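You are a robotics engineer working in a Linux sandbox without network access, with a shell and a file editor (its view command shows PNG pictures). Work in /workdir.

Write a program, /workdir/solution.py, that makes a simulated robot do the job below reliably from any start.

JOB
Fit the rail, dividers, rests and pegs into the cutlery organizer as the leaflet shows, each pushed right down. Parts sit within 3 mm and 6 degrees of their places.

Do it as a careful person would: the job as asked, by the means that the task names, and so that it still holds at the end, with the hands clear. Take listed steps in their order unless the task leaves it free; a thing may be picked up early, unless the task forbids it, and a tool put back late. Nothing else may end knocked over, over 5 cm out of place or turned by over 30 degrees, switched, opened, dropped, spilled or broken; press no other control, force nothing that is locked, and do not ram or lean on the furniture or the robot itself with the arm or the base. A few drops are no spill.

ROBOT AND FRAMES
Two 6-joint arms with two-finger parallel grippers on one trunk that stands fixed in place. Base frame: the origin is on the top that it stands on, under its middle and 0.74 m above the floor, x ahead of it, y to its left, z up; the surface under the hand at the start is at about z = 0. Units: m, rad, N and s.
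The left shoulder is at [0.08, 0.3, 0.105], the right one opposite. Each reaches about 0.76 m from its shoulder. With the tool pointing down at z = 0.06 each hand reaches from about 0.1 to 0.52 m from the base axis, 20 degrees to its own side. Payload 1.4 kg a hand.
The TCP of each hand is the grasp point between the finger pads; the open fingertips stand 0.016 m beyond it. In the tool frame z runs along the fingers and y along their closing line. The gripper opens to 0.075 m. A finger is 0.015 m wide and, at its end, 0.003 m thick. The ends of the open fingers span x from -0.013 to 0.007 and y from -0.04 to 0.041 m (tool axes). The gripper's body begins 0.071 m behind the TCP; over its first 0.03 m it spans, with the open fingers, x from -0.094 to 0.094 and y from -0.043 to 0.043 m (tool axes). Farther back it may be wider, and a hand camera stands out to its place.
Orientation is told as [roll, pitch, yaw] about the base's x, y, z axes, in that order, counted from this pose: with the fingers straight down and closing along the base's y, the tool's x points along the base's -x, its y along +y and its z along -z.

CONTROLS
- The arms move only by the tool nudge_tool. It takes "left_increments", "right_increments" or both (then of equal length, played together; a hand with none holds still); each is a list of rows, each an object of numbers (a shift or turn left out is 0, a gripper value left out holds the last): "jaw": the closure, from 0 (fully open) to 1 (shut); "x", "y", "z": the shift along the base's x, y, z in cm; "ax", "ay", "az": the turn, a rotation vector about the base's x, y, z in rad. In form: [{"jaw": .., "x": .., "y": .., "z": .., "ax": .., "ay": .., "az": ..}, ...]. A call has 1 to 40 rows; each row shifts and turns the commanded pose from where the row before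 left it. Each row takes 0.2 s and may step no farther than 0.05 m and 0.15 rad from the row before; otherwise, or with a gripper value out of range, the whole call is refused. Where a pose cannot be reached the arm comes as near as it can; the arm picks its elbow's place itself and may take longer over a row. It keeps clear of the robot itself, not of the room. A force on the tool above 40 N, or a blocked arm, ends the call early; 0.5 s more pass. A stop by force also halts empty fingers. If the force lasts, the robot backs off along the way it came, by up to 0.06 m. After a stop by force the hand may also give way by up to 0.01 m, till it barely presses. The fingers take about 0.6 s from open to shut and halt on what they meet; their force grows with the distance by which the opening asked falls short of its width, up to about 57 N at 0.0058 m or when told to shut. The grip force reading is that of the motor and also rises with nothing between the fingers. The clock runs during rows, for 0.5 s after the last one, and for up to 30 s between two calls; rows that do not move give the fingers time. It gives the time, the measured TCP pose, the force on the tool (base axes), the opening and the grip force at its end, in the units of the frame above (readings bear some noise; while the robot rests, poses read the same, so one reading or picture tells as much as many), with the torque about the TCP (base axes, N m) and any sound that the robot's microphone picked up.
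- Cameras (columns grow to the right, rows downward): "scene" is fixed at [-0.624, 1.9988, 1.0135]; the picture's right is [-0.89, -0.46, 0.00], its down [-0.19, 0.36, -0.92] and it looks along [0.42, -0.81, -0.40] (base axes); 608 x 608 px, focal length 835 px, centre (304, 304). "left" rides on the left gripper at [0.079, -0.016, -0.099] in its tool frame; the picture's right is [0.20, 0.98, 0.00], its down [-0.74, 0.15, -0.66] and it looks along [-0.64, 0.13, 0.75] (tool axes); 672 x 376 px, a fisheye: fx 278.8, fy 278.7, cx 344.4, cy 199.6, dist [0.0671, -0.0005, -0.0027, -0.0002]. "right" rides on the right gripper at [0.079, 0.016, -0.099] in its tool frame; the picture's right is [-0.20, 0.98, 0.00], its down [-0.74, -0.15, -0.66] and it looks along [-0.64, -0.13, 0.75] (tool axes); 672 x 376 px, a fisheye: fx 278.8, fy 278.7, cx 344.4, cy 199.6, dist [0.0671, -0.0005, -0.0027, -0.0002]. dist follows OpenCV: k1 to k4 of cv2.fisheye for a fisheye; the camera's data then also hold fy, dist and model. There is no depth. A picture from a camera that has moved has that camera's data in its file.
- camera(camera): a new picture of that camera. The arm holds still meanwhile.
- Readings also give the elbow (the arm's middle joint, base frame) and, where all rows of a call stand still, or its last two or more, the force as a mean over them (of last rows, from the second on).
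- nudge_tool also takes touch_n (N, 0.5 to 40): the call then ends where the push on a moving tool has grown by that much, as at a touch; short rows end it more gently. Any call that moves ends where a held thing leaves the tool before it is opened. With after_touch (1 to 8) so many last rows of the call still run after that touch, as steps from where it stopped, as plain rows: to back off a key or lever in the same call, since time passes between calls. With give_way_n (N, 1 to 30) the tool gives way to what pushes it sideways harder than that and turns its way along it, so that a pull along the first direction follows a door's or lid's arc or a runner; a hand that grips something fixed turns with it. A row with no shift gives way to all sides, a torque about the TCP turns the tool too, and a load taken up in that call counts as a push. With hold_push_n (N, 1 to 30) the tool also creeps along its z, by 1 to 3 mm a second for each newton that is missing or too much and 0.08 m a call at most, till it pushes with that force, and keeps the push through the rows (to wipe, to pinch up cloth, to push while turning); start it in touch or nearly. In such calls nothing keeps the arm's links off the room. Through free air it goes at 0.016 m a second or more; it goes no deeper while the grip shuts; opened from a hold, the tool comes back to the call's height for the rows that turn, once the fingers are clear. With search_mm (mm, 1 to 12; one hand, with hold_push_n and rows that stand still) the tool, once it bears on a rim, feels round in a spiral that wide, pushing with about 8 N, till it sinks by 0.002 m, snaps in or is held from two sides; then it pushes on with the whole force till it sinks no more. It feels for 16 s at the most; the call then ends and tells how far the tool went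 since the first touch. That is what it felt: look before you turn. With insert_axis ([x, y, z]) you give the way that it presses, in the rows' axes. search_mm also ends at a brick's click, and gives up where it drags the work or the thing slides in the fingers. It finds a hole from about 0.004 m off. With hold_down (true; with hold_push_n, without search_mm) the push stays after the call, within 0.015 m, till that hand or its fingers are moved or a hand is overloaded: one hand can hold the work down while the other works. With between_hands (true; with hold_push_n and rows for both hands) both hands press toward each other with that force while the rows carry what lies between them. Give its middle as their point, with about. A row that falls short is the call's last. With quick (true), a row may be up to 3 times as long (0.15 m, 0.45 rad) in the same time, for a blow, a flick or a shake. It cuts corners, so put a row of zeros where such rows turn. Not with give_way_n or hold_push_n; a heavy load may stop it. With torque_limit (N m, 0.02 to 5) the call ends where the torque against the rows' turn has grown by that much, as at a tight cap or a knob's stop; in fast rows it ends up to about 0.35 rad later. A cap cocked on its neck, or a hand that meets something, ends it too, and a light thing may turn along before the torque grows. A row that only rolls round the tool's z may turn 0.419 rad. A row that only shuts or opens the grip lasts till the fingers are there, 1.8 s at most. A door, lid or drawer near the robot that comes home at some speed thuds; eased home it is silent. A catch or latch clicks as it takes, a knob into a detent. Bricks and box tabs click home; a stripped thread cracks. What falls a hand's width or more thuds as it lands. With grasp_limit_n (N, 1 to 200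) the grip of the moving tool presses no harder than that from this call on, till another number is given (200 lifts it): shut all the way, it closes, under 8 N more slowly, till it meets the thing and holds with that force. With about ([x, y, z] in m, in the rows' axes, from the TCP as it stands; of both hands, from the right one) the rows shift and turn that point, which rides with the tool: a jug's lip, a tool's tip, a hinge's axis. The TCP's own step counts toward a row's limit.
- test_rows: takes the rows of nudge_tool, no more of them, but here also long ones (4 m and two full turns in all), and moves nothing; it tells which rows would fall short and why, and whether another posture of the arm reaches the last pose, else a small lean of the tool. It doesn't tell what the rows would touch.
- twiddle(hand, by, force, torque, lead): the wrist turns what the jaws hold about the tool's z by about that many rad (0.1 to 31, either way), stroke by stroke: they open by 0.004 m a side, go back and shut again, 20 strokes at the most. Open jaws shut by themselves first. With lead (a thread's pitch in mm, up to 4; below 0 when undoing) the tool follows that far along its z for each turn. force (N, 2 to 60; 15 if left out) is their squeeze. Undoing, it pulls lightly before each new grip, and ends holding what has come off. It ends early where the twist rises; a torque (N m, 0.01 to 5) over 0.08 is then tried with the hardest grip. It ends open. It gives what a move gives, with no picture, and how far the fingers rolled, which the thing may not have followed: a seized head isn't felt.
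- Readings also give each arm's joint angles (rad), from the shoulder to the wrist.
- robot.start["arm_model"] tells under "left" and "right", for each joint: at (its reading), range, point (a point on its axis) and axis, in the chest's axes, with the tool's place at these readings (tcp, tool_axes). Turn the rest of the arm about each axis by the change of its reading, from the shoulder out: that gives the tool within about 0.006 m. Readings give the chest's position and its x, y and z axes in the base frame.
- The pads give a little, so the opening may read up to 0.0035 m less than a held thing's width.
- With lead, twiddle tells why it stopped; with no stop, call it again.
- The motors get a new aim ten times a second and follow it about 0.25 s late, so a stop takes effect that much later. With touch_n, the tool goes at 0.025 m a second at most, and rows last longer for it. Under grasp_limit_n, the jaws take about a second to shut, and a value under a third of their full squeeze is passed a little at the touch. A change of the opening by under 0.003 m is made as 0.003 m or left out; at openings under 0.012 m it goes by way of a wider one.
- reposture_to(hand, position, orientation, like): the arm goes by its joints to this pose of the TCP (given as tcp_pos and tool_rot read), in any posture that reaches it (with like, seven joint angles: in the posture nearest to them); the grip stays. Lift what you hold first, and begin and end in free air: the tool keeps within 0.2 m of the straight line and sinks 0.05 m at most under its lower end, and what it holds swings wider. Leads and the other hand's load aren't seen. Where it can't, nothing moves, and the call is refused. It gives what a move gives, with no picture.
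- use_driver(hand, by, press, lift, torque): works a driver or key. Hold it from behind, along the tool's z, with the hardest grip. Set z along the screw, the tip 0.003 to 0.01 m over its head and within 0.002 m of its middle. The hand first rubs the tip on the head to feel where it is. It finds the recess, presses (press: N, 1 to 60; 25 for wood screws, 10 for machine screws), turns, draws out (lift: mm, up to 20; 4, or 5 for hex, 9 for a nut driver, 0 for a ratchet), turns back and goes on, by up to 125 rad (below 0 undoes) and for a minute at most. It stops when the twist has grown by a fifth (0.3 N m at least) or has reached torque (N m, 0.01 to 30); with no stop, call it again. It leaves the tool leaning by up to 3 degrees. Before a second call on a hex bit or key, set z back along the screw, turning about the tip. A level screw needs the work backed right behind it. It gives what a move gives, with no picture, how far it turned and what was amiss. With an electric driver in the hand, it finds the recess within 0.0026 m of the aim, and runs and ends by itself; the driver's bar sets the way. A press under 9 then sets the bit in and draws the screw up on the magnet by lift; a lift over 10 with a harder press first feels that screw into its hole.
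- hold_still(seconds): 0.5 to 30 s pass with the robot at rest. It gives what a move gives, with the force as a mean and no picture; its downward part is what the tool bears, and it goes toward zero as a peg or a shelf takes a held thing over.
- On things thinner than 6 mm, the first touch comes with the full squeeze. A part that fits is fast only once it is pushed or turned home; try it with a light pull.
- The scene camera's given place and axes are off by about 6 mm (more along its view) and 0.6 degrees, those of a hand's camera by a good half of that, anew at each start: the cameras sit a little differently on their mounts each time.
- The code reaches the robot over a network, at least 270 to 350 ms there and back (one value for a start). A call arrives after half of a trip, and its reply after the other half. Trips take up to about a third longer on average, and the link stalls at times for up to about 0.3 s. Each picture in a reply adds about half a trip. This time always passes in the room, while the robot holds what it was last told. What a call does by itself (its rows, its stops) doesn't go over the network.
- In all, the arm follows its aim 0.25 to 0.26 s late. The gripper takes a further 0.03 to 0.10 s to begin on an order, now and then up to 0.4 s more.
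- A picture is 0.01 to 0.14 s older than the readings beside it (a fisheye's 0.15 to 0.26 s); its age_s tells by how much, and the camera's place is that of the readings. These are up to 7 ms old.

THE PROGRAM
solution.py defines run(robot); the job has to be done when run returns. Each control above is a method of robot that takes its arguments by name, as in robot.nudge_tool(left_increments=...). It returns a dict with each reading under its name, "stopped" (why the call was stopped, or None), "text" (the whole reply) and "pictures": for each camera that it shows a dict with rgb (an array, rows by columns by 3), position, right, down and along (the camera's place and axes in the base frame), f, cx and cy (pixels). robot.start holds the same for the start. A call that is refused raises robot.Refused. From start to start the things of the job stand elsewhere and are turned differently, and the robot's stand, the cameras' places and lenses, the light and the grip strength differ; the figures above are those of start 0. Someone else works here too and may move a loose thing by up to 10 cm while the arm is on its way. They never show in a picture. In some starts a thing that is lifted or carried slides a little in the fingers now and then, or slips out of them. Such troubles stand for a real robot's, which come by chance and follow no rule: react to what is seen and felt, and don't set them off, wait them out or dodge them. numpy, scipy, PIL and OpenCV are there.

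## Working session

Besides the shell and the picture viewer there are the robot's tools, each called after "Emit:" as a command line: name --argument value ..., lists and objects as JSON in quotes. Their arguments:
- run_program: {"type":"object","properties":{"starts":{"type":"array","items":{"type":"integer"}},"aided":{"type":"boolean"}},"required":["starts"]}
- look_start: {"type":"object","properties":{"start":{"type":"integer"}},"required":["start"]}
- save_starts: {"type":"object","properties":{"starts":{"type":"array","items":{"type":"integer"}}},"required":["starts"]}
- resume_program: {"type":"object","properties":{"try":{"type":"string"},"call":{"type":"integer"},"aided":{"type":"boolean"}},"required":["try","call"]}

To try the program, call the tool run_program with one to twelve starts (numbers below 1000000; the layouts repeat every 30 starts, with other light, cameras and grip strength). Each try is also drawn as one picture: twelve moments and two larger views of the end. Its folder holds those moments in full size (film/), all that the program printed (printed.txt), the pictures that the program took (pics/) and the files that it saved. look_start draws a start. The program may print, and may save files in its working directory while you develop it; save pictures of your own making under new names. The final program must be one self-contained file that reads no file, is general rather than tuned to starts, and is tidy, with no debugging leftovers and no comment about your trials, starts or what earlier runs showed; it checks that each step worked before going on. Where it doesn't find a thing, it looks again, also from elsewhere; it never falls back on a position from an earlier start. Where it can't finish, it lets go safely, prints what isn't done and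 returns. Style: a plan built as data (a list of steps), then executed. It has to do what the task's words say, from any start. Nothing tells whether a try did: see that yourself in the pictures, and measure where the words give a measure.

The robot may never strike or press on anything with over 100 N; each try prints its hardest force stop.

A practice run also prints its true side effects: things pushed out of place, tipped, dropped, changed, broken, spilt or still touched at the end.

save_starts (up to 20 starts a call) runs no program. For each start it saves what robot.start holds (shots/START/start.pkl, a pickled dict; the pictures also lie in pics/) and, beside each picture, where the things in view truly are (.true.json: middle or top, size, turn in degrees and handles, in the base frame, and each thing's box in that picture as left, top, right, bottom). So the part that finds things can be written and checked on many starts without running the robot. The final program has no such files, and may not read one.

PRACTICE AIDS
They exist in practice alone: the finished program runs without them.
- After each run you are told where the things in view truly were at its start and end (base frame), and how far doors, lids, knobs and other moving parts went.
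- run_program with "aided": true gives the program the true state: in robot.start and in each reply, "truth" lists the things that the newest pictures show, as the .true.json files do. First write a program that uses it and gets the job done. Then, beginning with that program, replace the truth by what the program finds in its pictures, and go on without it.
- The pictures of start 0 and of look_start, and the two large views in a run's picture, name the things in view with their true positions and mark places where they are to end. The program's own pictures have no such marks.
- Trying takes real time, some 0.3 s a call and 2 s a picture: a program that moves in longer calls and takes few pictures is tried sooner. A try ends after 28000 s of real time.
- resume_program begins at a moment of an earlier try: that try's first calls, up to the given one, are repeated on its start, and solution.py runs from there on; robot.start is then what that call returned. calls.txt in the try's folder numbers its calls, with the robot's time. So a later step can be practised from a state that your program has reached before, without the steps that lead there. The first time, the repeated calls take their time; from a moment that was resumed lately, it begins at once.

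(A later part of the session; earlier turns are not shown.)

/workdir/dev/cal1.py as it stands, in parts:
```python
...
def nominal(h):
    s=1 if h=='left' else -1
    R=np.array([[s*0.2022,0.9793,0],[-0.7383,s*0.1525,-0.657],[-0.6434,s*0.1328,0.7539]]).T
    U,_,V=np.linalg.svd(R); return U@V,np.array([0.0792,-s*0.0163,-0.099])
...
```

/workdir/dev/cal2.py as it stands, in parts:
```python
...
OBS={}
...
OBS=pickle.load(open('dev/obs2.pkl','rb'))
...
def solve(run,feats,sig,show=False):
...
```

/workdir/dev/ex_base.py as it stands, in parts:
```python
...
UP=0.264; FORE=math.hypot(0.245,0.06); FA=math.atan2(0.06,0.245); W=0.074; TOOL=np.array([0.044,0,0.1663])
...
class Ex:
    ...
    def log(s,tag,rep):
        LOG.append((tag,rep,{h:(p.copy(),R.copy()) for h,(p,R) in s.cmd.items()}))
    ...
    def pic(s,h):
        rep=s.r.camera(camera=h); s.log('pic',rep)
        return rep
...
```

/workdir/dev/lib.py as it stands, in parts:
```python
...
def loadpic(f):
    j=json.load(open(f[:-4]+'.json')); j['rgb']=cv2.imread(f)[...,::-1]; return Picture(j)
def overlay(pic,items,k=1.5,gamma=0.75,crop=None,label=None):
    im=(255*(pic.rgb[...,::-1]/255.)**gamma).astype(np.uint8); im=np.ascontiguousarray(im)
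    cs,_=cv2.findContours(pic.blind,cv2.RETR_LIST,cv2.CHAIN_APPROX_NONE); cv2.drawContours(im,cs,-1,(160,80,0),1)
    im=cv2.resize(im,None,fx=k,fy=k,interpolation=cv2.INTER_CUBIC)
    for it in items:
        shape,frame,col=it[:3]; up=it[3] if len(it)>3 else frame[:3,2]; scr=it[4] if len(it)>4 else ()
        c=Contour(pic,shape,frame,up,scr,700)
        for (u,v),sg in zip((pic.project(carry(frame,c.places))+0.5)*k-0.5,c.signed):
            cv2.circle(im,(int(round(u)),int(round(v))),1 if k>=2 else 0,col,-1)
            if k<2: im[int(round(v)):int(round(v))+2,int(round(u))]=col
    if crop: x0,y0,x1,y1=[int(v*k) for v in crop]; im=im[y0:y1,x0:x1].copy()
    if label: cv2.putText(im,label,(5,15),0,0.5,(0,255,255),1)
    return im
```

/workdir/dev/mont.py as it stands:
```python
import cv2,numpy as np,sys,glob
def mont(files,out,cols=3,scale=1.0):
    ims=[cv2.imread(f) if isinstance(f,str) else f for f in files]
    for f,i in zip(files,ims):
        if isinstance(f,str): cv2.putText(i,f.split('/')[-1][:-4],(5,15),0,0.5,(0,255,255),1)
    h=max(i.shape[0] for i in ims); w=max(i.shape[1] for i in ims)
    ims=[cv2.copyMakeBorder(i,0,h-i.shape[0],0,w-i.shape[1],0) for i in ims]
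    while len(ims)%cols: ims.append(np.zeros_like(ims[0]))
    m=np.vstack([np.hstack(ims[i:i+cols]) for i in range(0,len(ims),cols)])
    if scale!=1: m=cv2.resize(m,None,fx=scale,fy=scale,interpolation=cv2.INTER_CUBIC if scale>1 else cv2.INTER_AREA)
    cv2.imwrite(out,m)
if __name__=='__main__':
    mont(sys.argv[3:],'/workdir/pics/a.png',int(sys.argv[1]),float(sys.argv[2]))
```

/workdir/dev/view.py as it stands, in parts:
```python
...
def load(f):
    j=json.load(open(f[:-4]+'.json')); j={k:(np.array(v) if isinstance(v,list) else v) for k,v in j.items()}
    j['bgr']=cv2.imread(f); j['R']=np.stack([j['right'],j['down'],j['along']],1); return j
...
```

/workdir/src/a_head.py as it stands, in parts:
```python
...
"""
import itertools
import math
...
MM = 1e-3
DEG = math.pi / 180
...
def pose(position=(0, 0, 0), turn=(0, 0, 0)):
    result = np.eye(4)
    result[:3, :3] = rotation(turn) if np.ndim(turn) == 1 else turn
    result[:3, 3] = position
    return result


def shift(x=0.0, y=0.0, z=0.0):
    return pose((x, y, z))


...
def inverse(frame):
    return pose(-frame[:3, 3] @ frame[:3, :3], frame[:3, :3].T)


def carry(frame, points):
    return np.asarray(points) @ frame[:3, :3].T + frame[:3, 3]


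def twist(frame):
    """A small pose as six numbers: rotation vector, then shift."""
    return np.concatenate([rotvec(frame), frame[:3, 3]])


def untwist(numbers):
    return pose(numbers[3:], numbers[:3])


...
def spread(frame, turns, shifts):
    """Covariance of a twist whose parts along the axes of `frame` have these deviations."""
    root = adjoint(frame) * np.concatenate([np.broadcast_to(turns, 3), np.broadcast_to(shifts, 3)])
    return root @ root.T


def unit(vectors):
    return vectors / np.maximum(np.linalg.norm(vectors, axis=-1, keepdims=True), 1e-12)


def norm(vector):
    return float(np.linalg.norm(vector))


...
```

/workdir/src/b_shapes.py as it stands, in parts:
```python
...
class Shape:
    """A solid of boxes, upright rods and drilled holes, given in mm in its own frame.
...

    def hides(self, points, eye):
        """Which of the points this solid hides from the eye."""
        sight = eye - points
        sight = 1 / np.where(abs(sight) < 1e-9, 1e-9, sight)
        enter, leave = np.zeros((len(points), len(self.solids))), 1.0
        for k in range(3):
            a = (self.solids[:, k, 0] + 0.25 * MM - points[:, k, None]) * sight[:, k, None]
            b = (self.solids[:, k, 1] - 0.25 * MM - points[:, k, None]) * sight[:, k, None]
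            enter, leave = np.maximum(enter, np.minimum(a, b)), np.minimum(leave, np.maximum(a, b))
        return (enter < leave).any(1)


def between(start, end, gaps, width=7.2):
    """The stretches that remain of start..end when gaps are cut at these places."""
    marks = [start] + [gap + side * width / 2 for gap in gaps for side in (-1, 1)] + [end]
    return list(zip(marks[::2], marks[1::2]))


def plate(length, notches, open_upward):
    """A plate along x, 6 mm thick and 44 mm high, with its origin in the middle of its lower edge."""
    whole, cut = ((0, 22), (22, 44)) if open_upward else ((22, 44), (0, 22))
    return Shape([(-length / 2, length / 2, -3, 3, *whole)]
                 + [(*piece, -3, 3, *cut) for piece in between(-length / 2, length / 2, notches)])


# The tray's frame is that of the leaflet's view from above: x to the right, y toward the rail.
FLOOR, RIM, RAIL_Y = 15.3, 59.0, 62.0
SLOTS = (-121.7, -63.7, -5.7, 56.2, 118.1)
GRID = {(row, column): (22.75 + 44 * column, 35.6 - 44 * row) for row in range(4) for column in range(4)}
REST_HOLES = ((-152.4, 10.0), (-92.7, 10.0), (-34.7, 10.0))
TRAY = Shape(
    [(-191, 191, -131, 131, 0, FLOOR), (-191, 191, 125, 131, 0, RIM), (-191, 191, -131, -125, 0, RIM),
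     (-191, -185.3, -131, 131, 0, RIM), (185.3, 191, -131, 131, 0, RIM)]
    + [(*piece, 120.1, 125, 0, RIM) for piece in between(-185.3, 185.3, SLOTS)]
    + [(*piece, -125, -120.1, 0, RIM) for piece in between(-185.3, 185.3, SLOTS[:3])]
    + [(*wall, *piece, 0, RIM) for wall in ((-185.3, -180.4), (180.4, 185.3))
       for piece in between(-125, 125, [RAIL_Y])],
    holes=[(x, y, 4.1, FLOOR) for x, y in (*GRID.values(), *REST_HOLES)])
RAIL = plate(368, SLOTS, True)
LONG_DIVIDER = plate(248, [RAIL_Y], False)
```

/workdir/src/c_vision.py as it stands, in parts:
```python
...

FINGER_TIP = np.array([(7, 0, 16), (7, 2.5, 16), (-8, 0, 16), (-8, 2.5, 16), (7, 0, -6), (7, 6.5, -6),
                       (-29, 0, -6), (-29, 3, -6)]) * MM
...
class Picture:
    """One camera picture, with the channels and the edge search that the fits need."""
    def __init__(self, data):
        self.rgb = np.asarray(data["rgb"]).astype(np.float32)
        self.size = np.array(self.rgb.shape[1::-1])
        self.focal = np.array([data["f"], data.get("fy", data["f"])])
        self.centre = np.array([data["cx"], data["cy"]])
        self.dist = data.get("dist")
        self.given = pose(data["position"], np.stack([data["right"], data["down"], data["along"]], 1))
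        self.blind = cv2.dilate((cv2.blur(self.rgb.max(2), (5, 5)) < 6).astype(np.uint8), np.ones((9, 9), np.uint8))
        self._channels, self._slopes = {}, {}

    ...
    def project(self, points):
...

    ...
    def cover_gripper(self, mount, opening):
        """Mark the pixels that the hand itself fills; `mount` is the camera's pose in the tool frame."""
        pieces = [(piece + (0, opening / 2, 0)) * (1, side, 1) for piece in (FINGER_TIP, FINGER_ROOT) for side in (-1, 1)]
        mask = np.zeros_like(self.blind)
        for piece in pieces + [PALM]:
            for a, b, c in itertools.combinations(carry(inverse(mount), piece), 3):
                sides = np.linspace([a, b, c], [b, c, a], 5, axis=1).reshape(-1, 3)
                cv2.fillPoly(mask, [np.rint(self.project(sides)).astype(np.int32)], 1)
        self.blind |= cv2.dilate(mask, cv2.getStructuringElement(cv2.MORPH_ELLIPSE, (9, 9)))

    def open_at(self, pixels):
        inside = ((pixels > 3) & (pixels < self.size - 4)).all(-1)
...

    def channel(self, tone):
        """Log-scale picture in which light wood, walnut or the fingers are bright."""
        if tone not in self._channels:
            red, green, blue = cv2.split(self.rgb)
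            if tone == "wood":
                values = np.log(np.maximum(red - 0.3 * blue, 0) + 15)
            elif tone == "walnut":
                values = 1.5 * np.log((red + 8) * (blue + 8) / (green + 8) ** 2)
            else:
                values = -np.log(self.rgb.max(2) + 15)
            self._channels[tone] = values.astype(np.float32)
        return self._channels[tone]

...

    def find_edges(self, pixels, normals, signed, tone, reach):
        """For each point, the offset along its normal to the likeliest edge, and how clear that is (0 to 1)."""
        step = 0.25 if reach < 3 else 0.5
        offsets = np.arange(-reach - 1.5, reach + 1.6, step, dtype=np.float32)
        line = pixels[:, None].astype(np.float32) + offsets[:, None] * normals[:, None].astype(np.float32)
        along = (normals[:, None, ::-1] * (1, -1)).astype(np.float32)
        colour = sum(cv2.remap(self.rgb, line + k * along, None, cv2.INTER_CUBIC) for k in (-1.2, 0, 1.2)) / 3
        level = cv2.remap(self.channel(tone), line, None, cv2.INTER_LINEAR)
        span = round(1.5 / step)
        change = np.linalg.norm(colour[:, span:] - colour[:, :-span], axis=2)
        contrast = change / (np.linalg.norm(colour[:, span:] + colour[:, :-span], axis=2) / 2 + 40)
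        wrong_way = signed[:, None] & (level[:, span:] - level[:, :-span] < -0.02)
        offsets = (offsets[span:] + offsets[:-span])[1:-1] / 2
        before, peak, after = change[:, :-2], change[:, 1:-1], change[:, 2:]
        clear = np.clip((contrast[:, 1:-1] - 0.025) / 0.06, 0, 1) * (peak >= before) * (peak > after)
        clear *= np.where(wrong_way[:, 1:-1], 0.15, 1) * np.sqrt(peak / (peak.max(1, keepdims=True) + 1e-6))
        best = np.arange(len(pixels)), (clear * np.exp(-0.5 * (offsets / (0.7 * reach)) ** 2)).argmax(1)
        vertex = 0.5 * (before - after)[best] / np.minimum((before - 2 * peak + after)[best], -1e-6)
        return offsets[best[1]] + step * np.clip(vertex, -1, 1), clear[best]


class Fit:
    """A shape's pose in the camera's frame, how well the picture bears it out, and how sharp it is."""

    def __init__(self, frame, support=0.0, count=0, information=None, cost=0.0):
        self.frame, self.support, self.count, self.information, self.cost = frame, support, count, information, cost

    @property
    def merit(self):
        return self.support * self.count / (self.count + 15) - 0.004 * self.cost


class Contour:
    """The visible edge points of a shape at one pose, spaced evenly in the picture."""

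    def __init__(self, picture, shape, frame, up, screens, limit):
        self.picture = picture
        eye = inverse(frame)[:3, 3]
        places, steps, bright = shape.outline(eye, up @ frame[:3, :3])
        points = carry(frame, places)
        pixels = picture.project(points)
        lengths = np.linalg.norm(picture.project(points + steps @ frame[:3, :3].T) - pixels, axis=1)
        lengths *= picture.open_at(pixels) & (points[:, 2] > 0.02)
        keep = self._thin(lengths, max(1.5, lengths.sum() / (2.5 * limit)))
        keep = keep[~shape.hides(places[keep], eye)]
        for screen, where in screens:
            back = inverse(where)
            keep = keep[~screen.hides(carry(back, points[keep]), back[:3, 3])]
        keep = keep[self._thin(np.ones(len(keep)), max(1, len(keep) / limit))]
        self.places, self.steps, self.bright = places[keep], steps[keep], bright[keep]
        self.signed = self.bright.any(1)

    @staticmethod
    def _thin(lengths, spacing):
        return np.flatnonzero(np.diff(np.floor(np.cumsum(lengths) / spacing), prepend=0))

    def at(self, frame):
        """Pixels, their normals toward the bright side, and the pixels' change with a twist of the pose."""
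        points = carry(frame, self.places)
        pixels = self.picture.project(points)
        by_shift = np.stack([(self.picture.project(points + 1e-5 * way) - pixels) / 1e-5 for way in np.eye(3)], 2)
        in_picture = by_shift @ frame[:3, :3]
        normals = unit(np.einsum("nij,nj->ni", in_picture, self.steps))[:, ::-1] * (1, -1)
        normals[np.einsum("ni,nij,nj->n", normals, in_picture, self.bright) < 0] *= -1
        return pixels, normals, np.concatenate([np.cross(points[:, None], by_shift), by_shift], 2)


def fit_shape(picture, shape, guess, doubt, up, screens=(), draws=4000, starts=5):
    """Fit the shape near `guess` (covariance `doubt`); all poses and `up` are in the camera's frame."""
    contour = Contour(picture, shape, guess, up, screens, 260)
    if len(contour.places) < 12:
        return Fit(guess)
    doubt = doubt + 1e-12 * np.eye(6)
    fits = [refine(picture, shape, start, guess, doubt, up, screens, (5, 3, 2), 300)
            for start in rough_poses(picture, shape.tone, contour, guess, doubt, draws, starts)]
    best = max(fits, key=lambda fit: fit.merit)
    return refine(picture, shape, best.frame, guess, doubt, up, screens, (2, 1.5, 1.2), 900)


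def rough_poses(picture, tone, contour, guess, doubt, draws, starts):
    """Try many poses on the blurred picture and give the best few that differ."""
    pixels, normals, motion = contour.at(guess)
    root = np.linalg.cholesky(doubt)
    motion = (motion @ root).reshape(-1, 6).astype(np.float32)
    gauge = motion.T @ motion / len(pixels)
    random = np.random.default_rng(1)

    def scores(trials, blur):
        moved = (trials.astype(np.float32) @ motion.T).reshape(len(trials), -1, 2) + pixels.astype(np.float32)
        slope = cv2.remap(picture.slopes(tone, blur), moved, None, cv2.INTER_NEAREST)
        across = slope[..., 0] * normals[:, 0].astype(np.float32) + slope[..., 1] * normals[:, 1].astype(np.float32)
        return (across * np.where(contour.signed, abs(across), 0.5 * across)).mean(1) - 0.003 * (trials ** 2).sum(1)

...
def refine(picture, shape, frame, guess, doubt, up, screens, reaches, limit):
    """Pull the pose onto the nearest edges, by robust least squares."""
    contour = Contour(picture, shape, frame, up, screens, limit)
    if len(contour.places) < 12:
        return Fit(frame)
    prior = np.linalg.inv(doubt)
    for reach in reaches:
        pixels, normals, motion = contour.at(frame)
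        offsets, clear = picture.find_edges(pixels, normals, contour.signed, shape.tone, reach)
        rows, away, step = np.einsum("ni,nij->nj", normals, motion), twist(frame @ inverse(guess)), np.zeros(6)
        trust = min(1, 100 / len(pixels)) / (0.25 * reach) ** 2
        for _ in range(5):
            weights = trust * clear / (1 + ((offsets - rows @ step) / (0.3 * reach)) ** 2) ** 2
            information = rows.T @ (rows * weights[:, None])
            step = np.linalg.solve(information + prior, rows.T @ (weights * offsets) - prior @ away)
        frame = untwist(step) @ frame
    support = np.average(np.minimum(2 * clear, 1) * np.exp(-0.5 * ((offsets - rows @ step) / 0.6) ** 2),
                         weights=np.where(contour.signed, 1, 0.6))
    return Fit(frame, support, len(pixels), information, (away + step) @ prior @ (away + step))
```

```bash
cd /workdir; cat > dev/cal3.py <<'E'
from cal2 import *
import cal2
cal2.BS=np.r_[[0.03]*3,[0.01]*3]
solve('005_start26',['off','tau'],[0.05,0.05],2)
solve('005_start9',['off','tau'],[0.05,0.05],1)
for s in OBS['005_start26']: print(s[0],s[1].round(2),s[4][:3,3],list(s[2]))
E
python3 dev/cal3.py
```

```text
005_start26 ['off', 'tau'] cost 459 rms deg [0.26 0.23 0.18] mm [1.44 1.16 1.59]
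   off [ 0.26  0.72  0.53 -3.79 -0.46  0.42]
   tau [-0.   -0.   -0.01  0.17  0.88  1.37]
   mount [ 0.22 -0.23 -0.17] [-0.74  1.38 -2.36] base [ 0.08 -0.87  0.09] [-11.94  -0.34   2.06]
002 tray [-0.01 -0.13 -0.1 ] [ 1.7 -0.7  1.9]
002 rack [ 0.02  0.   -0.01] [1.  0.3 0.1]
004 tray [0.26 0.32 0.15] [ 0.8 -0.7  1.3]
004 rack [-0.04  0.25  0.25] [ 2.  -1.6  1.1]
007 tray [-0.15  0.39  0.15] [-0.  -1.2  1.9]
009 tray [1.01 0.66 0.83] [ 3.2 -6.1  1.2]
011 tray [ 0.15 -0.23 -0.02] [-0.5 -0.4  0.4]
011 rack [-0.08 -0.31  0.09] [-0.1 -0.4 -0.3]
019 tray [ 0.02 -0.03 -0.07] [-1.   0.9  1. ]
019 rack [-0.12  0.01 -0.06] [-1.8  1.  -0.1]
021 tray [ 0.13 -0.01 -0.09] [0.2 0.1 0.6]
021 rack [ 0.08  0.01 -0.13] [-0.4  0.1 -0.3]
023 tray [-0.04  0.04  0.13] [-0.9 -0.6  0.2]
023 rack [-0.02  0.04  0.22] [-0.4 -1.1  0.6]
026 tray [ 0.19 -0.06  0.08] [-0.6 -0.5 -1.1]
026 rack [ 0.1  -0.09  0.  ] [-1.5 -0.4 -1.9]
028 tray [ 0.03 -0.09  0.09] [ 0.1 -0.8 -0.3]
028 rack [ 0.02 -0.    0.14] [ 0.  -0.9 -0.3]
030 tray [ 0.1   0.06 -0.08] [1.8 0.2 0.7]
030 rack [ 0.02  0.08 -0.14] [ 1.3  0.6 -0.3]
033 tray [ 0.02  0.2  -0.1 ] [0.5 1.6 0.9]
035 tray [-0.21  0.2   0.11] [ 0.5  1.2 -0.5]
038 tray [-0.17 -0.01  0.11] [-0.1  0.3 -0.1]
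040 tray [-0.07  0.1  -0.04] [0.  0.  0.2]
043 tray [0.06 0.01 0.03] [-0.3 -0.4 -0.2]
043 rack [ 0.05  0.04 -0.02] [-1.  -0.4 -1. ]
045 tray [ 0.16  0.04 -0.05] [0.  0.3 1.1]
045 rack [ 0.53  0.11 -0.11] [-2.7 -0.4 -3.1]
048 tray [0.01 0.08 0.17] [-0.6  0.5  0.2]
048 rack [-0.24 -0.07  0.05] [-1.1  0.   1. ]
050 rack [ 0.24  0.1  -0.02] [-0.3  0.   0.4]
052 rack [ 0.   -0.01 -0.03] [ 0.5 -0.2 -0.1]
055 tray [-0.22 -0.05  0.02] [-0.4 -0.3  0.3]
055 rack [-0.1  -0.27 -0.09] [ 0.1  0.  -0.8]
058 tray [-0.32  0.08 -0.21] [ 0.1 -0.2  0.4]
058 rack [-0.14 -0.08 -0.32] [ 0.6  0.8 -0.4]
060 tray [ 0.73 -0.96  0.24] [-6.2 -0.2  7.5]
060 rack [-0.05 -0.26 -0.03] [-0.1 -0.3 -1.5]
062 tray [ 0.43 -0.14  0.06] [-0.9  0.2  2.9]
062 rack [-0.14 -0.18  0.08] [-0.5  0.4 -0.4]
005_start9 ['off', 'tau'] cost 248 rms deg [0.15 0.17 0.1 ] mm [1.06 0.64 0.98]
   off [-0.11  1.19  0.25 -0.79  1.45 -0.94]
   tau [ 0.    0.01 -0.13  0.47  0.14  0.74]
   mount [-0.13 -0.07  0.  ] [-0.17  3.24 -8.05] base [-0.09 -1.35 -0.04] [ 1.03 -4.06 -0.23]
002 [-0.   -0.05  0.01 -0.35  0.    0.  ] [0.36 0.3  0.2 ] ['tray', 'rack']
004 [-0.51  0.17 -0.17 -0.52  0.28  0.43] [0.42 0.13 0.2 ] ['tray', 'rack']
007 [-0.7   0.55 -0.58 -0.45  0.37  0.61] [0.45 0.02 0.17] ['tray']
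009 [-0.69  0.84 -1.03 -0.2   0.31  0.62] [0.47 0.   0.15] ['tray']
011 [-0.15  0.14 -0.   -0.72  0.09  0.12] [0.46 0.25 0.17] ['tray', 'rack']
014 [-0.32 -0.01 -0.06 -0.8   0.24  0.2 ] [0.46 0.2  0.26] []
016 [-0.7   0.32 -0.46 -0.63  0.53  0.48] [0.46 0.05 0.26] []
019 [-0.52  0.08 -0.14 -0.21  0.16  0.5 ] [0.33 0.15 0.2 ] ['tray', 'rack']
021 [-0.44  0.29 -0.14 -0.15  0.    0.45] [0.33 0.15 0.14] ['tray', 'rack']
023 [-0.57  0.02  0.17 -0.19  0.    0.57] [0.25 0.15 0.14] ['tray', 'rack']
026 [-0.65  0.6  -0.4  -0.11 -0.05  0.64] [0.33 0.05 0.1 ] ['tray', 'rack']
028 [-0.15  0.28  0.07 -0.24 -0.02  0.15] [0.33 0.25 0.1 ] ['tray', 'rack']
030 [-0.13  0.45 -0.16 -0.28 -0.    0.14] [0.4  0.25 0.09] ['tray', 'rack']
033 [-0.58  0.8  -0.72 -0.08 -0.01  0.58] [0.4  0.05 0.09] ['tray']
035 [-0.87  0.75 -0.64 -0.11 -0.   -0.7 ] [0.35 0.   0.09] ['tray']
038 [-0.7   0.43 -0.12 -0.3   0.   -0.87] [0.35 0.1  0.09] ['tray']
040 [-1.05  0.05  0.34 -0.39 -0.   -0.53] [0.2  0.1  0.09] ['tray']
043 [-0.49  0.18  0.07 -0.26  0.    0.48] [0.3  0.15 0.12] ['tray', 'rack']
045 [ 0.22  0.1   0.28 -0.38  0.    1.35] [0.35 0.32 0.09] ['tray', 'rack']
048 [-0.06 -0.58  0.8  -0.22  0.    1.96] [0.2  0.25 0.09] ['tray', 'rack']
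050 [ 0.68  0.14  0.09 -0.22  0.    0.89] [0.3  0.45 0.13] ['rack']
052 [ 0.82  0.3   0.04 -0.34  0.    0.76] [0.3  0.51 0.09] ['rack']
055 [ 0.49  0.19  0.03 -0.22 -0.   -0.48] [0.3  0.45 0.13] ['tray', 'rack']
058 [ 0.63 -0.07  0.42 -0.35  0.   -0.63] [0.22 0.45 0.1 ] ['tray', 'rack']
060 [ 0.54  0.48 -0.22 -0.42 -0.1  -0.53] [0.4  0.51 0.09] ['tray', 'rack']
062 [ 0.5   0.1  -0.15 -0.31 -0.18 -0.47] [0.36 0.45 0.2 ] ['tray', 'rack']
```

```bash
cd /workdir; cat >> dev/lib.py <<'E'
def ortho(pic,frame,org,ex,ey,xr,yr,res=0.4,grid=10,gamma=0.75):
    """rectify on a plane of the object frame (mm)"""
    xs=np.arange(xr[0],xr[1],res); ys=np.arange(yr[1],yr[0],-res)
    X,Y=np.meshgrid(xs,ys); P=(np.array(org)+X[...,None]*np.array(ex)+Y[...,None]*np.array(ey))*MM
    m=pic.project(carry(frame,P)).astype(np.float32)
    im=cv2.remap(np.ascontiguousarray((255*(pic.rgb[...,::-1]/255.)**gamma).astype(np.uint8)),m[...,0],m[...,1],cv2.INTER_CUBIC)
    for x in np.arange(np.ceil(xr[0]/grid),xr[1]/grid)*grid:
        u=int(round((x-xr[0])/res))
        if round(x/grid)%2==0: cv2.putText(im,'%d'%round(x),(u-12,12),0,0.35,(0,255,255))
        for y in np.arange(np.ceil(yr[0]/grid),yr[1]/grid)*grid:
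            cv2.circle(im,(u,int(round((yr[1]-y)/res))),1,(0,0,255),-1)
    for y in np.arange(np.ceil(yr[0]/grid),yr[1]/grid)*grid:
        if round(y/grid)%2==0: cv2.putText(im,'%d'%round(y),(0,int(round((yr[1]-y)/res))+4),0,0.35,(0,255,255))
    return im
E
cat > dev/geo5.py <<'E'
from lib import *
P=pickle.load(open('dev/poses4.pkl','rb')); O=pickle.load(open('dev/obs2.pkl','rb'))
R={s[0]:s[2]['rack'][1] for s in O['005_start26'] if 'rack' in s[2]}
d='runs/005_start26/pics/'
ims=[]
for k in('050','055','058'):
    p=loadpic(d+k+'_left.png'); ims.append(ortho(p,R[k],(0,0,6),(1,0,0),(0,1,0),(160,560),(220,420),0.55))
ims.append(overlay(loadpic(d+'052_left.png'),[],k=1.1))
mont(ims,'pics/a.png',2)
for s in range(30):
    st=pickle.load(open(f'shots/{s}/start.pkl','rb'))
    if s<4: print({k:v for k,v in st.items() if 'chest' in k})
print(np.ptp([pickle.load(open(f'shots/{s}/start.pkl','rb'))['chest position'] for s in range(30)],axis=0))
E
python3 dev/geo5.py
```

```text
{'chest position': [-0.0, -0.0002, 0.1049], 'chest axes': [[1.0, 0.0, 0.0], [0.0, 1.0, 0.0], [0.0, 0.0, 1.0]]}
{'chest position': [0.0, -0.0, 0.1049], 'chest axes': [[1.0, 0.0, 0.0], [0.0, 1.0, 0.0], [0.0, 0.0, 1.0]]}
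{'chest position': [-0.0, -0.0002, 0.105], 'chest axes': [[1.0, 0.0, 0.0], [0.0, 1.0, 0.0], [0.0, 0.0, 1.0]]}
{'chest position': [-0.0001, -0.0001, 0.105], 'chest axes': [[1.0, 0.0, 0.0], [0.0, 1.0, 0.0], [0.0, 0.0, 1.0]]}
[0. 0. 0.]
```

View /workdir/pics/a.png

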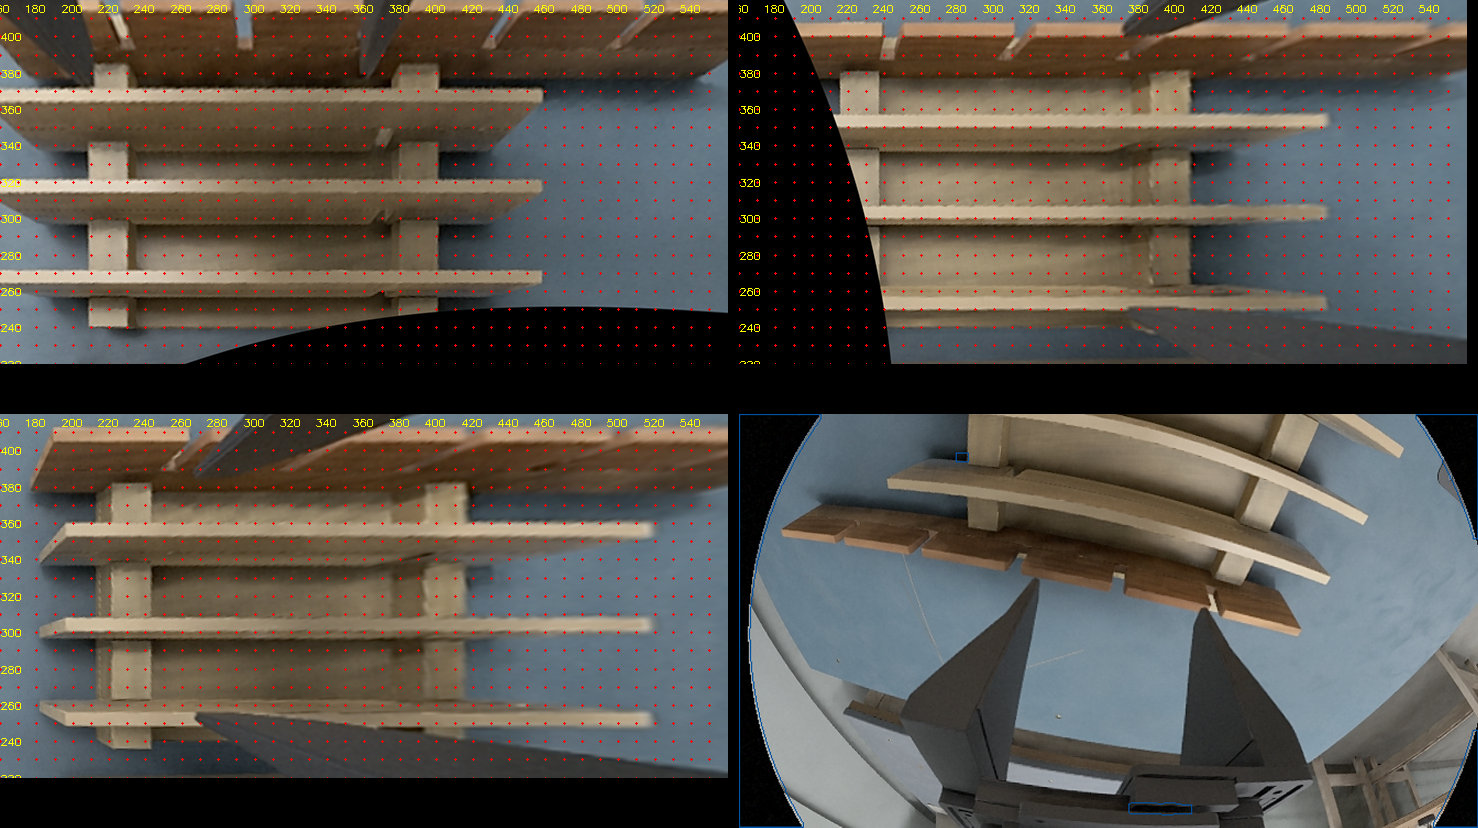

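```bash
cd /workdir; python3 - <<'E'
import re
s=open('src/b_shapes.py').read()
old=s[s.index('    def hides(self, points, eye):'):s.index('def between')]
new='''    def hides(self, points, eye):
        """Which of the points this solid hides from the eye."""
        hidden = crosses(points, eye, np.stack([self.low, self.high], 1)[None])
        hidden[hidden] = crosses(points[hidden], eye, self.solids)
        return hidden


class Fingertips:
    """The outline of the two open fingers, as the hand's camera sees it, in the tool frame."""

    tone = "dark"

    def __init__(self, corners, opening):
        corners = np.array(corners, float) * MM + (0, opening / 2, 0)
        places = np.concatenate([np.linspace(a, b, 20, endpoint=False) + (b - a) / 40 for a, b in zip(corners, corners[1:])])
        steps = np.repeat(np.diff(corners, axis=0) / 20, 20, axis=0)
        inward = unit(corners[[0, -1]].mean(0) - places)
        self.parts = [np.vstack([part, part * (1, -1, 1)]) for part in (places, steps, inward)]

    def outline(self, eye, up):
        return self.parts

    def hides(self, points, eye):
        return np.zeros(len(points), bool)


def crosses(points, eye, boxes):
    """Whether the line from each point to the eye passes through one of the boxes."""
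    sight = eye - points
    sight = 1 / np.where(abs(sight) < 1e-9, 1e-9, sight)
    enter, leave = np.zeros((len(points), len(boxes))), 1.0
    for k in range(3):
        a = (boxes[:, k, 0] + 0.25 * MM - points[:, k, None]) * sight[:, k, None]
        b = (boxes[:, k, 1] - 0.25 * MM - points[:, k, None]) * sight[:, k, None]
        enter, leave = np.maximum(enter, np.minimum(a, b)), np.minimum(leave, np.maximum(a, b))
    return (enter < leave).any(1)


'''
s=s.replace(old,new)
open('src/b_shapes.py','w').write(s)

s=open('src/c_vision.py').read()
old=s[s.index('class Contour:'):s.index('    @staticmethod')]
new='''class Contour:
    """The visible edge points of a model at one pose, spaced evenly in the picture.

    A model is a list of (shape, pose in the model's frame). `screens` are the other solids
    that may hide it, as (shape, pose in the camera's frame).
    """

    def __init__(self, picture, model, frame, up, screens, limit):
        self.picture = picture
        pieces = []
        for shape, local in model:
            back = inverse(frame @ local)
            places, steps, bright = shape.outline(back[:3, 3], back[:3, :3] @ up)
            pieces.append((carry(local, places), steps @ local[:3, :3].T, bright @ local[:3, :3].T,
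                           np.full(len(places), TONES.index(shape.tone))))
        places, steps, bright, tones = map(np.concatenate, zip(*pieces))
        points = carry(frame, places)
        pixels = picture.project(points)
        lengths = np.linalg.norm(picture.project(points + steps @ frame[:3, :3].T) - pixels, axis=1)
        lengths *= picture.open_at(pixels) & (points[:, 2] > 0.02)
        keep = self._thin(lengths, max(1.5, lengths.sum() / (2.5 * limit)))
        for shape, where in [(shape, frame @ local) for shape, local in model] + list(screens):
            back = inverse(where)
            keep = keep[~shape.hides(carry(back, points[keep]), back[:3, 3])]
        keep = keep[self._thin(np.ones(len(keep)), max(1, len(keep) / limit))]
        self.places, self.steps, self.bright = places[keep], steps[keep], bright[keep]
        self.signed = self.bright.any(1)
        self.layer = (tones[keep, None] * (0, picture.size[1])).astype(np.float32)

'''
s=s.replace(old,new)
old=s[s.index('    def channel(self, tone):'):s.index('    def find_edges')]
new='''    @functools.cached_property
    def levels(self):
        """Three log-scale pictures, one below the other, in which each of the TONES is bright."""
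        red, green, blue = cv2.split(self.rgb)
        return np.vstack([np.log(np.maximum(red - 0.3 * blue, 0) + 15),
                          1.5 * np.log((red + 8) * (blue + 8) / (green + 8) ** 2),
                          -np.log(self.rgb.max(2) + 15)]).astype(np.float32)

    def slopes(self, blur):
        """Direction of the levels' slope at each pixel, with a length near 1 at clear edges."""
        if blur not in self._slopes:
            known = np.tile(1 - self.blind.astype(np.float32), (len(TONES), 1))
            smooth = cv2.GaussianBlur(self.levels * known, (0, 0), blur) / (cv2.GaussianBlur(known, (0, 0), blur) + 1e-4)
            across, down = (cv2.Sobel(smooth, -1, k, 1 - k) * known * (0.3 * blur) for k in (1, 0))
            length = np.sqrt(across ** 2 + down ** 2 + 0.12 ** 2)
            self._slopes[blur] = cv2.merge([across / length, down / length])
        return self._slopes[blur]

'''
s=s.replace(old,new)
s=s.replace("self._channels, self._slopes = {}, {}","self._slopes = {}")
s=s.replace("        self.blind |= cv2.dilate(mask, cv2.getStructuringElement(cv2.MORPH_ELLIPSE, (9, 9)))\n","        self.blind |= cv2.dilate(mask, cv2.getStructuringElement(cv2.MORPH_ELLIPSE, (9, 9)))\n        self._slopes.clear()\n")
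s=s.replace("def find_edges(self, pixels, normals, signed, tone, reach):","def find_edges(self, pixels, normals, signed, layer, reach):")
s=s.replace("level = cv2.remap(self.channel(tone), line, None, cv2.INTER_LINEAR)","level = cv2.remap(self.levels, line + layer[:, None], None, cv2.INTER_LINEAR)")
s=s.replace("def fit_shape(picture, shape, guess","def fit_model(picture, model, guess").replace("Fit the shape near","Fit the model near")
s=s.replace("Contour(picture, shape,","Contour(picture, model,").replace("refine(picture, shape,","refine(picture, model,")
s=s.replace("rough_poses(picture, shape.tone, contour,","rough_poses(picture, contour,").replace("def rough_poses(picture, tone, contour","def rough_poses(picture, contour")
s=s.replace("contour.signed, shape.tone, reach","contour.signed, contour.layer, reach")
s=s.replace("""        slope = cv2.remap(picture.slopes(tone, blur), moved, None, cv2.INTER_NEAREST)
""","""        np.clip(moved[..., 1], 0, picture.size[1] - 1, out=moved[..., 1])
        slope = cv2.remap(picture.slopes(blur), moved + contour.layer, None, cv2.INTER_NEAREST)
""")
s=s.replace("A shape's pose in the camera","A model's pose in the camera")
s=s.replace("FINGER_TIP = np","TONES = (\"wood\", \"walnut\", \"dark\")\nFINGER_TIP = np")
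open('src/c_vision.py','w').write(s)
s=open('src/a_head.py').read().replace("import itertools","import functools\nimport itertools"); open('src/a_head.py','w').write(s)
s=open('dev/lib.py').read()
s=s.replace("c=Contour(pic,shape,frame,up,scr,700)","c=Contour(pic,shape if isinstance(shape,list) else [(shape,np.eye(4))],frame,up,scr,700)")
s+='''
I4=np.eye(4)
def tune(build,v0,views,sig=3.0,reaches=(5,4,3,2.5,2,1.5,1.5),names=None):
    """build(v)->model; views: list of [pic, frame, doubt, up, screens]; refines v and the frames"""
    from scipy.spatial import cKDTree
    v=np.array(v0,float); n=len(v); G=[w[1].copy() for w in views]
    for reach in reaches:
        M=build(v); Ms=[build(v+1e-3*np.eye(n)[k]) for k in range(n)]
        A=np.diag(np.ones(n)/np.array(sig)**2); b=-A@(v-v0); keep=[]; sup=[]
        for w,g in zip(views,G):
            pic,fr,D,up,scr=w
            c=Contour(pic,M,fr,up,scr,900)
            if len(c.places)<12: keep.append(None); continue
            px,nr,mo=c.at(fr); off,cl=pic.find_edges(px,nr,c.signed,c.layer,reach)
            Jp=np.einsum('ni,nij->nj',nr,mo); Jv=np.zeros((len(px),n))
            for k,m in enumerate(Ms):
                pl=np.vstack([carry(l,sh.outline(inverse(fr@l)[:3,3],inverse(fr@l)[:3,:3]@up)[0]) for sh,l in m])
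                d,i=cKDTree(pl).query(c.places); Jv[:,k]=np.where(d<1e-5,((pic.project(carry(fr,pl[i]))-px)*nr).sum(1)/1e-3,0)
            W=cl/(1+(off/(0.45*reach))**2)**2/(0.25*reach)**2*0.3; Pi=np.linalg.inv(D)
            App=Jp.T@(Jp*W[:,None])+Pi; Apv=Jp.T@(Jv*W[:,None]); bp=Jp.T@(W*off)-Pi@twist(fr@inverse(g))
            K=np.linalg.solve(App,Apv); A+=Jv.T@(Jv*W[:,None])-Apv.T@K; b+=Jv.T@(W*off)-K.T@bp; keep.append((np.linalg.solve(App,bp),K))
            sup.append(np.mean(np.minimum(2*cl,1)*np.exp(-0.5*(off/0.6)**2)))
        dv=np.linalg.solve(A,b); v+=dv
        for w,k in zip(views,keep):
            if k is not None: w[1]=untwist(k[0]-k[1]@dv)@w[1]
    sd=np.sqrt(np.diag(np.linalg.inv(A)))
    print('support',np.round(sup,2)); print(' '.join('%s=%.2f(%.2f)'%(names[i] if names else i,v[i],sd[i]) for i in range(n)))
    return v
'''
open('dev/lib.py','w').write(s)
E
cat > dev/geo6.py <<'E'
from lib import *
import cal1
P=pickle.load(open('dev/poses4.pkl','rb')); O=pickle.load(open('dev/obs2.pkl','rb'))
D=spread(I4,2*DEG,8*MM)
def getpic(f,h,w=0.075):
    p=loadpic(f); p.cover_gripper(pose(cal1.nominal(h)[1],cal1.nominal(h)[0]),w); return p
views=[]
for run in O:
  for s in O[run]:
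    if 'rack' in s[2] and s[4][1,3]>(0.24 if run.endswith('26') else 0.39):
        fr=s[2]['rack'][1]; views.append([getpic(f'runs/{run}/pics/{s[0]}_left.png','left'),fr,D,fr[:3,2],()])
def rack(v):
    x0,x1,x2,x3,y0,y1,zb,zc=v
    ys=(260,300,340,380)
    return [(Shape([(x0,x3,y0,y1,0,zb)]+[(*b,*p,0,zc) for b in((x0,x1),(x2,x3)) for p in between(y0,y1,ys)]),I4),(RAIL,shift(0.36,0.38,0.006))]+[(LONG_DIVIDER,shift(0.305,y*MM,0.006)) for y in ys[:3]]
v=tune(rack,[215,235,375,395,240,400,6,20],views,names='x0 x1 x2 x3 y0 y1 zb zc'.split())
ims=[overlay(w[0],[(rack(v),w[1],(0,255,0))],k=1.2) for w in views[4:6]]
views=[]
for f,fr in P.items():
    if f[-13:-10] in('065','067','070','072','057','059'): views.append([getpic(f,'right'),fr,D,fr[:3,2],()])
def board(v):
    x0,x1,w,z,hx0,hx1,hw,bx0,bx1,bz,nx,pr,pz,tr=v
    SD=plate(73,[nx],False); PG=Shape(rods=[(0,0,pr,0,pz),(0,0,tr,pz,81-z)],tone='walnut')
    return [(Shape([(x0,x1,-w,w,0,z),(hx0,hx1,-hw,hw,0,6)]+[(bx0,bx1,*p,0,bz) for p in between(-hw,hw,(-35,35))],holes=[(200,y,4.1,z) for y in(-60,0,60)]),I4)]+[(SD,shift(0.393,y,0.006)) for y in(-0.035,0.035)]+[(PG,shift(x,y,z*MM)) for x in(0.26,0.315) for y in(-0.055,0,0.055)]
v=tune(board,[176,342,91,15.3,345,435,85,385,420,20,-27,9,60,7.6],views,names='x0 x1 w z hx0 hx1 hw bx0 bx1 bz nx pr pz tr'.split(),reaches=(8,6,5,4,3,3,2,2,1.5))
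ims+=[overlay(w[0],[(board(v),w[1],(0,255,0))],k=2,crop=(130,0,533,226)) for w in views[1:2]+views[3:4]]
mont(ims,'pics/a.png',2)
E
python3 dev/geo6.py
```

```text
support [0.85 0.89 0.79 0.79 0.71 0.8  0.81 0.73 0.77 0.77 0.74 0.8  0.9  0.9  0.9  0.9  0.86 0.79 0.78 0.83]
x0=214.88(0.06) x1=235.07(0.06) x2=375.52(0.06) x3=395.72(0.07) y0=240.26(0.06) y1=400.30(0.09) zb=5.11(0.11) zc=19.22(0.07)
support [0.63 0.7  0.62 0.64 0.61 0.64]
x0=175.03(0.08) x1=339.80(0.06) w=90.13(0.06) z=16.31(0.14) hx0=344.59(0.08) hx1=434.58(0.11) hw=90.09(0.06) bx0=379.90(0.08) bx1=419.73(0.11) bz=20.49(0.14) nx=-25.51(0.13) pr=8.87(0.02) pz=55.15(0.30) tr=8.60(0.04)
```

View /workdir/pics/a.png

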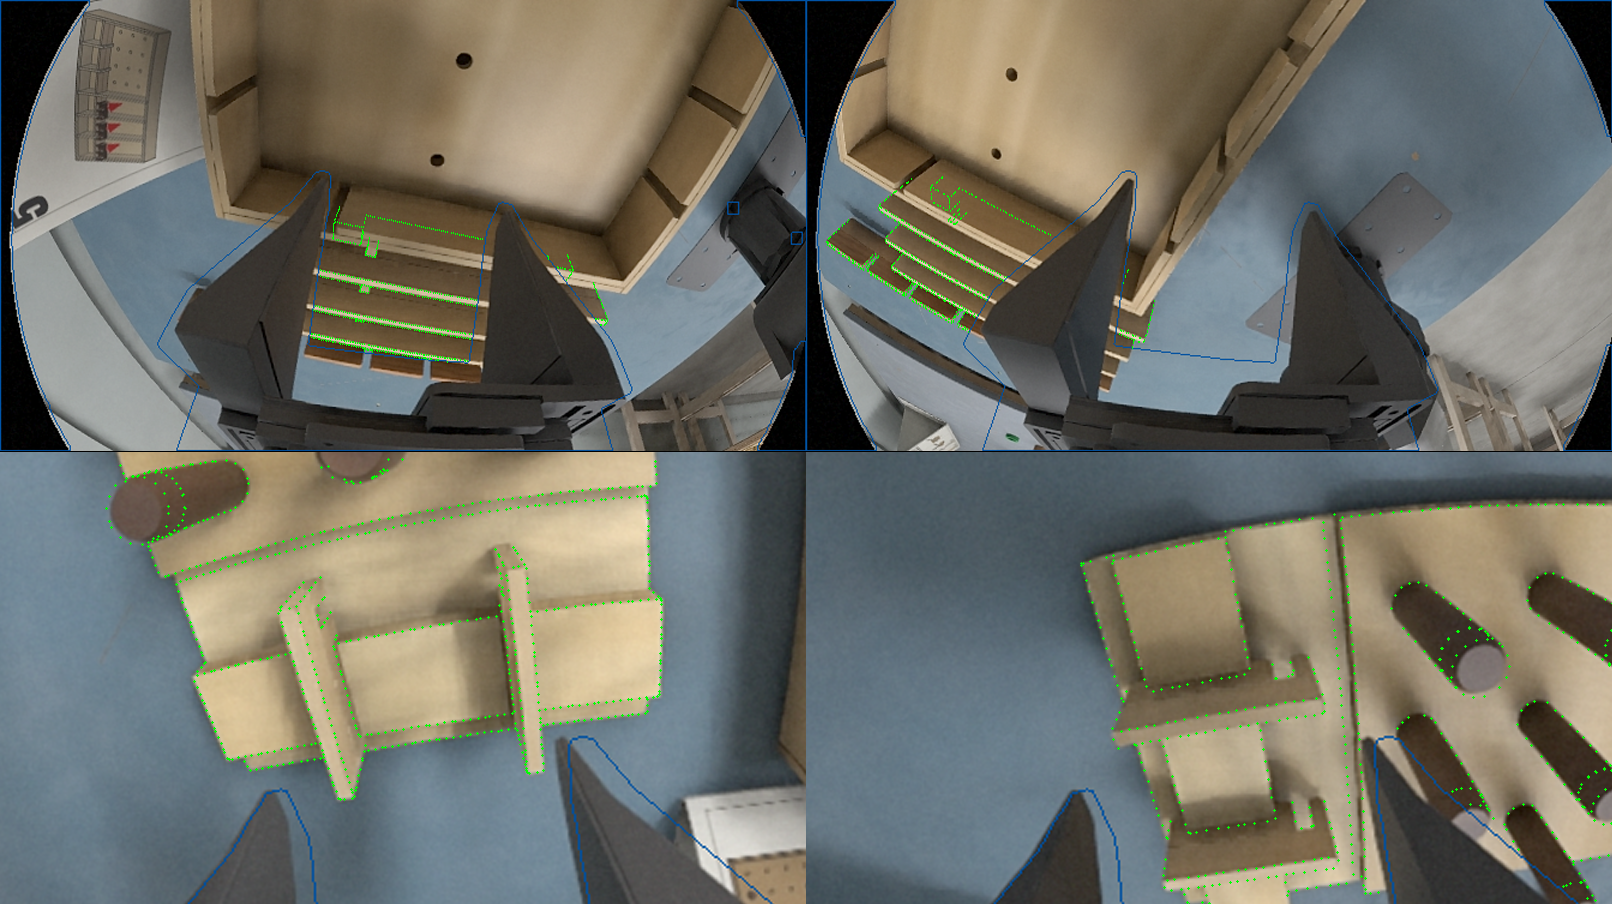

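```bash
cd /workdir; cat > dev/geo7.py <<'E'
from lib import *
import cal1
O=pickle.load(open('dev/obs2.pkl','rb'))
D=spread(I4,2*DEG,8*MM)
def getpic(f,h,w=0.075):
    p=loadpic(f); p.cover_gripper(pose(cal1.nominal(h)[1],cal1.nominal(h)[0]),w); return p
views=[];rv=[]
for run in O:
  for s in O[run]:
    if 'tray' in s[2] and s[0] not in('009','060'):
        fr=s[2]['tray'][1]; views.append([getpic(f'runs/{run}/pics/{s[0]}_left.png','left'),fr,D,fr[:3,2],()])
    if 'rack' in s[2] and s[4][1,3]>(0.33 if run.endswith('26') else 0.48):
        fr=s[2]['rack'][1]; rv.append([getpic(f'runs/{run}/pics/{s[0]}_left.png','left'),fr,D,fr[:3,2],()])
def tray(v):
    F,R,a,b,c,d,w,ry,s0,s1,s2,s3,s4,gx,gy,gp,h0,h1,h2,hy,hr=v; S=(s0,s1,s2,s3,s4)
    return [(Shape([(-191, 191, -131, 131, 0, F), (-191, 191, b, 131, 0, R), (-191, 191, -131, -b, 0, R),(-191, -a, -131, 131, 0, R), (a, 191, -131, 131, 0, R)]
    + [(*p, d, b, 0, R) for p in between(-a, a, S,w)]+ [(*p, -b, -d, 0, R) for p in between(-a, a, S[:3],w)]
    + [(*wall, *p, 0, R) for wall in ((-a, -c), (c, a)) for p in between(-b, b, [ry],w)],
    holes=[(gx+gp*i,gy-gp*j,hr,F) for i in range(4) for j in range(4)]+[(h,hy,hr,F) for h in(h0,h1,h2)]),I4)]
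v=tune(tray,[15.3,59,185.3,125,180.4,120.1,7.2,62,*SLOTS,22.75,35.6,44,-152.4,-92.7,-34.7,10,4.1],views,sig=[3,0.01]+[3]*19,reaches=(2,2,1.5,1.5),names='F R a b c d w ry s0 s1 s2 s3 s4 gx gy gp h0 h1 h2 hy hr'.split())
def pl(L,N,up,w,hh):
    whole,cut=((0,hh),(hh,44)) if up else((44-hh,44),(0,44-hh))
    return Shape([(-L/2,L/2,-3,3,*whole)]+[(*p,-3,3,*cut) for p in between(-L/2,L/2,N,w)])
def rack(v):
    ys=(260,300,340,380)
    return [(Shape([(215,395,240,400,0,6)]+[(*b,*p,0,20) for b in((215,235),(375,395)) for p in between(240,400,ys)]),I4),(pl(v[0],v[1:6],True,v[6],v[7]),shift(0.36,0.38,0.006))]+[(pl(v[8],[v[9]],False,v[6],v[7]),shift(0.305,y*MM,0.006)) for y in ys[:3]]
v=tune(rack,[368,*SLOTS,7.2,22,248,62],rv,reaches=(2,2,1.5,1.5),names='L s0 s1 s2 s3 s4 w hh L2 n'.split())
# fingers
views=[]
for s in range(30):
  st=pickle.load(open(f'shots/{s}/start.pkl','rb'))
  for h in HANDS:
    p=Picture(st['pictures'][h]); M=pose(cal1.nominal(h)[1],cal1.nominal(h)[0]); views.append([p,inverse(M),spread(I4,0.35*DEG,2.5*MM),UP,()])
def fing(v):
    a,b,c,d,e,f,g=v
    return [(Fingertips([(7,g,-25),(7,b,-6),(7,a,16),(c,0,16),(d,0,-6),(e,0,-25)][:6],0.0751),I4)]
v0=[2.5,6.5,-8,-29,-47,0,14]
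for w in views: w[1]=fit_model(w[0],fing(v0),w[1],w[2],UP).frame
M={h:inverse(pose(cal1.nominal(h)[1],cal1.nominal(h)[0])) for h in HANDS}
E_=np.array([twist(w[1]@inverse(M[HANDS[i%2]])) for i,w in enumerate(views)])
for k in(0,1): print(np.degrees(E_[k::2,:3].mean(0)),E_[k::2,3:].mean(0)*1000,np.degrees(E_[k::2,:3].std(0)),E_[k::2,3:].std(0)*1000)
ims=[overlay(w[0],[(fing(v0),w[1],(0,255,0))],k=2.5,crop=(200,110,500,300),gamma=0.55) for w in views[4:8]]
mont(ims,'pics/a.png',2)
E
python3 dev/geo7.py
```

```text
support [0.9  0.91 0.93 0.92 0.91 0.93 0.91 0.89 0.93 0.88 0.87 0.87 0.89 0.91 0.92 0.87 0.84 0.91 0.82 0.88 0.9  0.91 0.86 0.89 0.9  0.9  0.86 0.91 0.87 0.86 0.91 0.89 0.9
 0.92 0.83 0.88 0.88 0.85 0.89]
F=15.26(0.04) R=59.00(0.01) a=185.89(0.07) b=125.24(0.04) c=180.39(0.02) d=120.21(0.01) w=7.28(0.02) ry=62.00(0.03) s0=-121.92(0.03) s1=-63.87(0.03) s2=-5.88(0.04) s3=56.07(0.04) s4=118.01(0.04) gx=22.64(0.03) gy=35.62(0.03) gp=44.05(0.01) h0=-152.59(0.05) h1=-92.98(0.05) h2=-34.88(0.05) hy=10.07(0.03) hr=4.11(0.01)
support [0.8  0.75 0.77 0.78 0.74 0.8  0.79 0.79 0.82]
L=367.28(0.16) s0=-121.90(0.08) s1=-63.89(0.09) s2=-5.93(0.09) s3=55.96(0.12) s4=117.67(0.18) w=7.74(0.07) hh=21.42(0.16) L2=247.05(0.12) n=61.99(0.10)
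[ 0.12  0.07 -0.05] [-0.31  3.25 -4.85] [0.16 0.13 0.14] [1.76 1.79 3.37]
[ 0.11 -0.11 -0.06] [ 0.02  2.79 -4.45] [0.24 0.12 0.16] [1.96 2.26 4.12]
```

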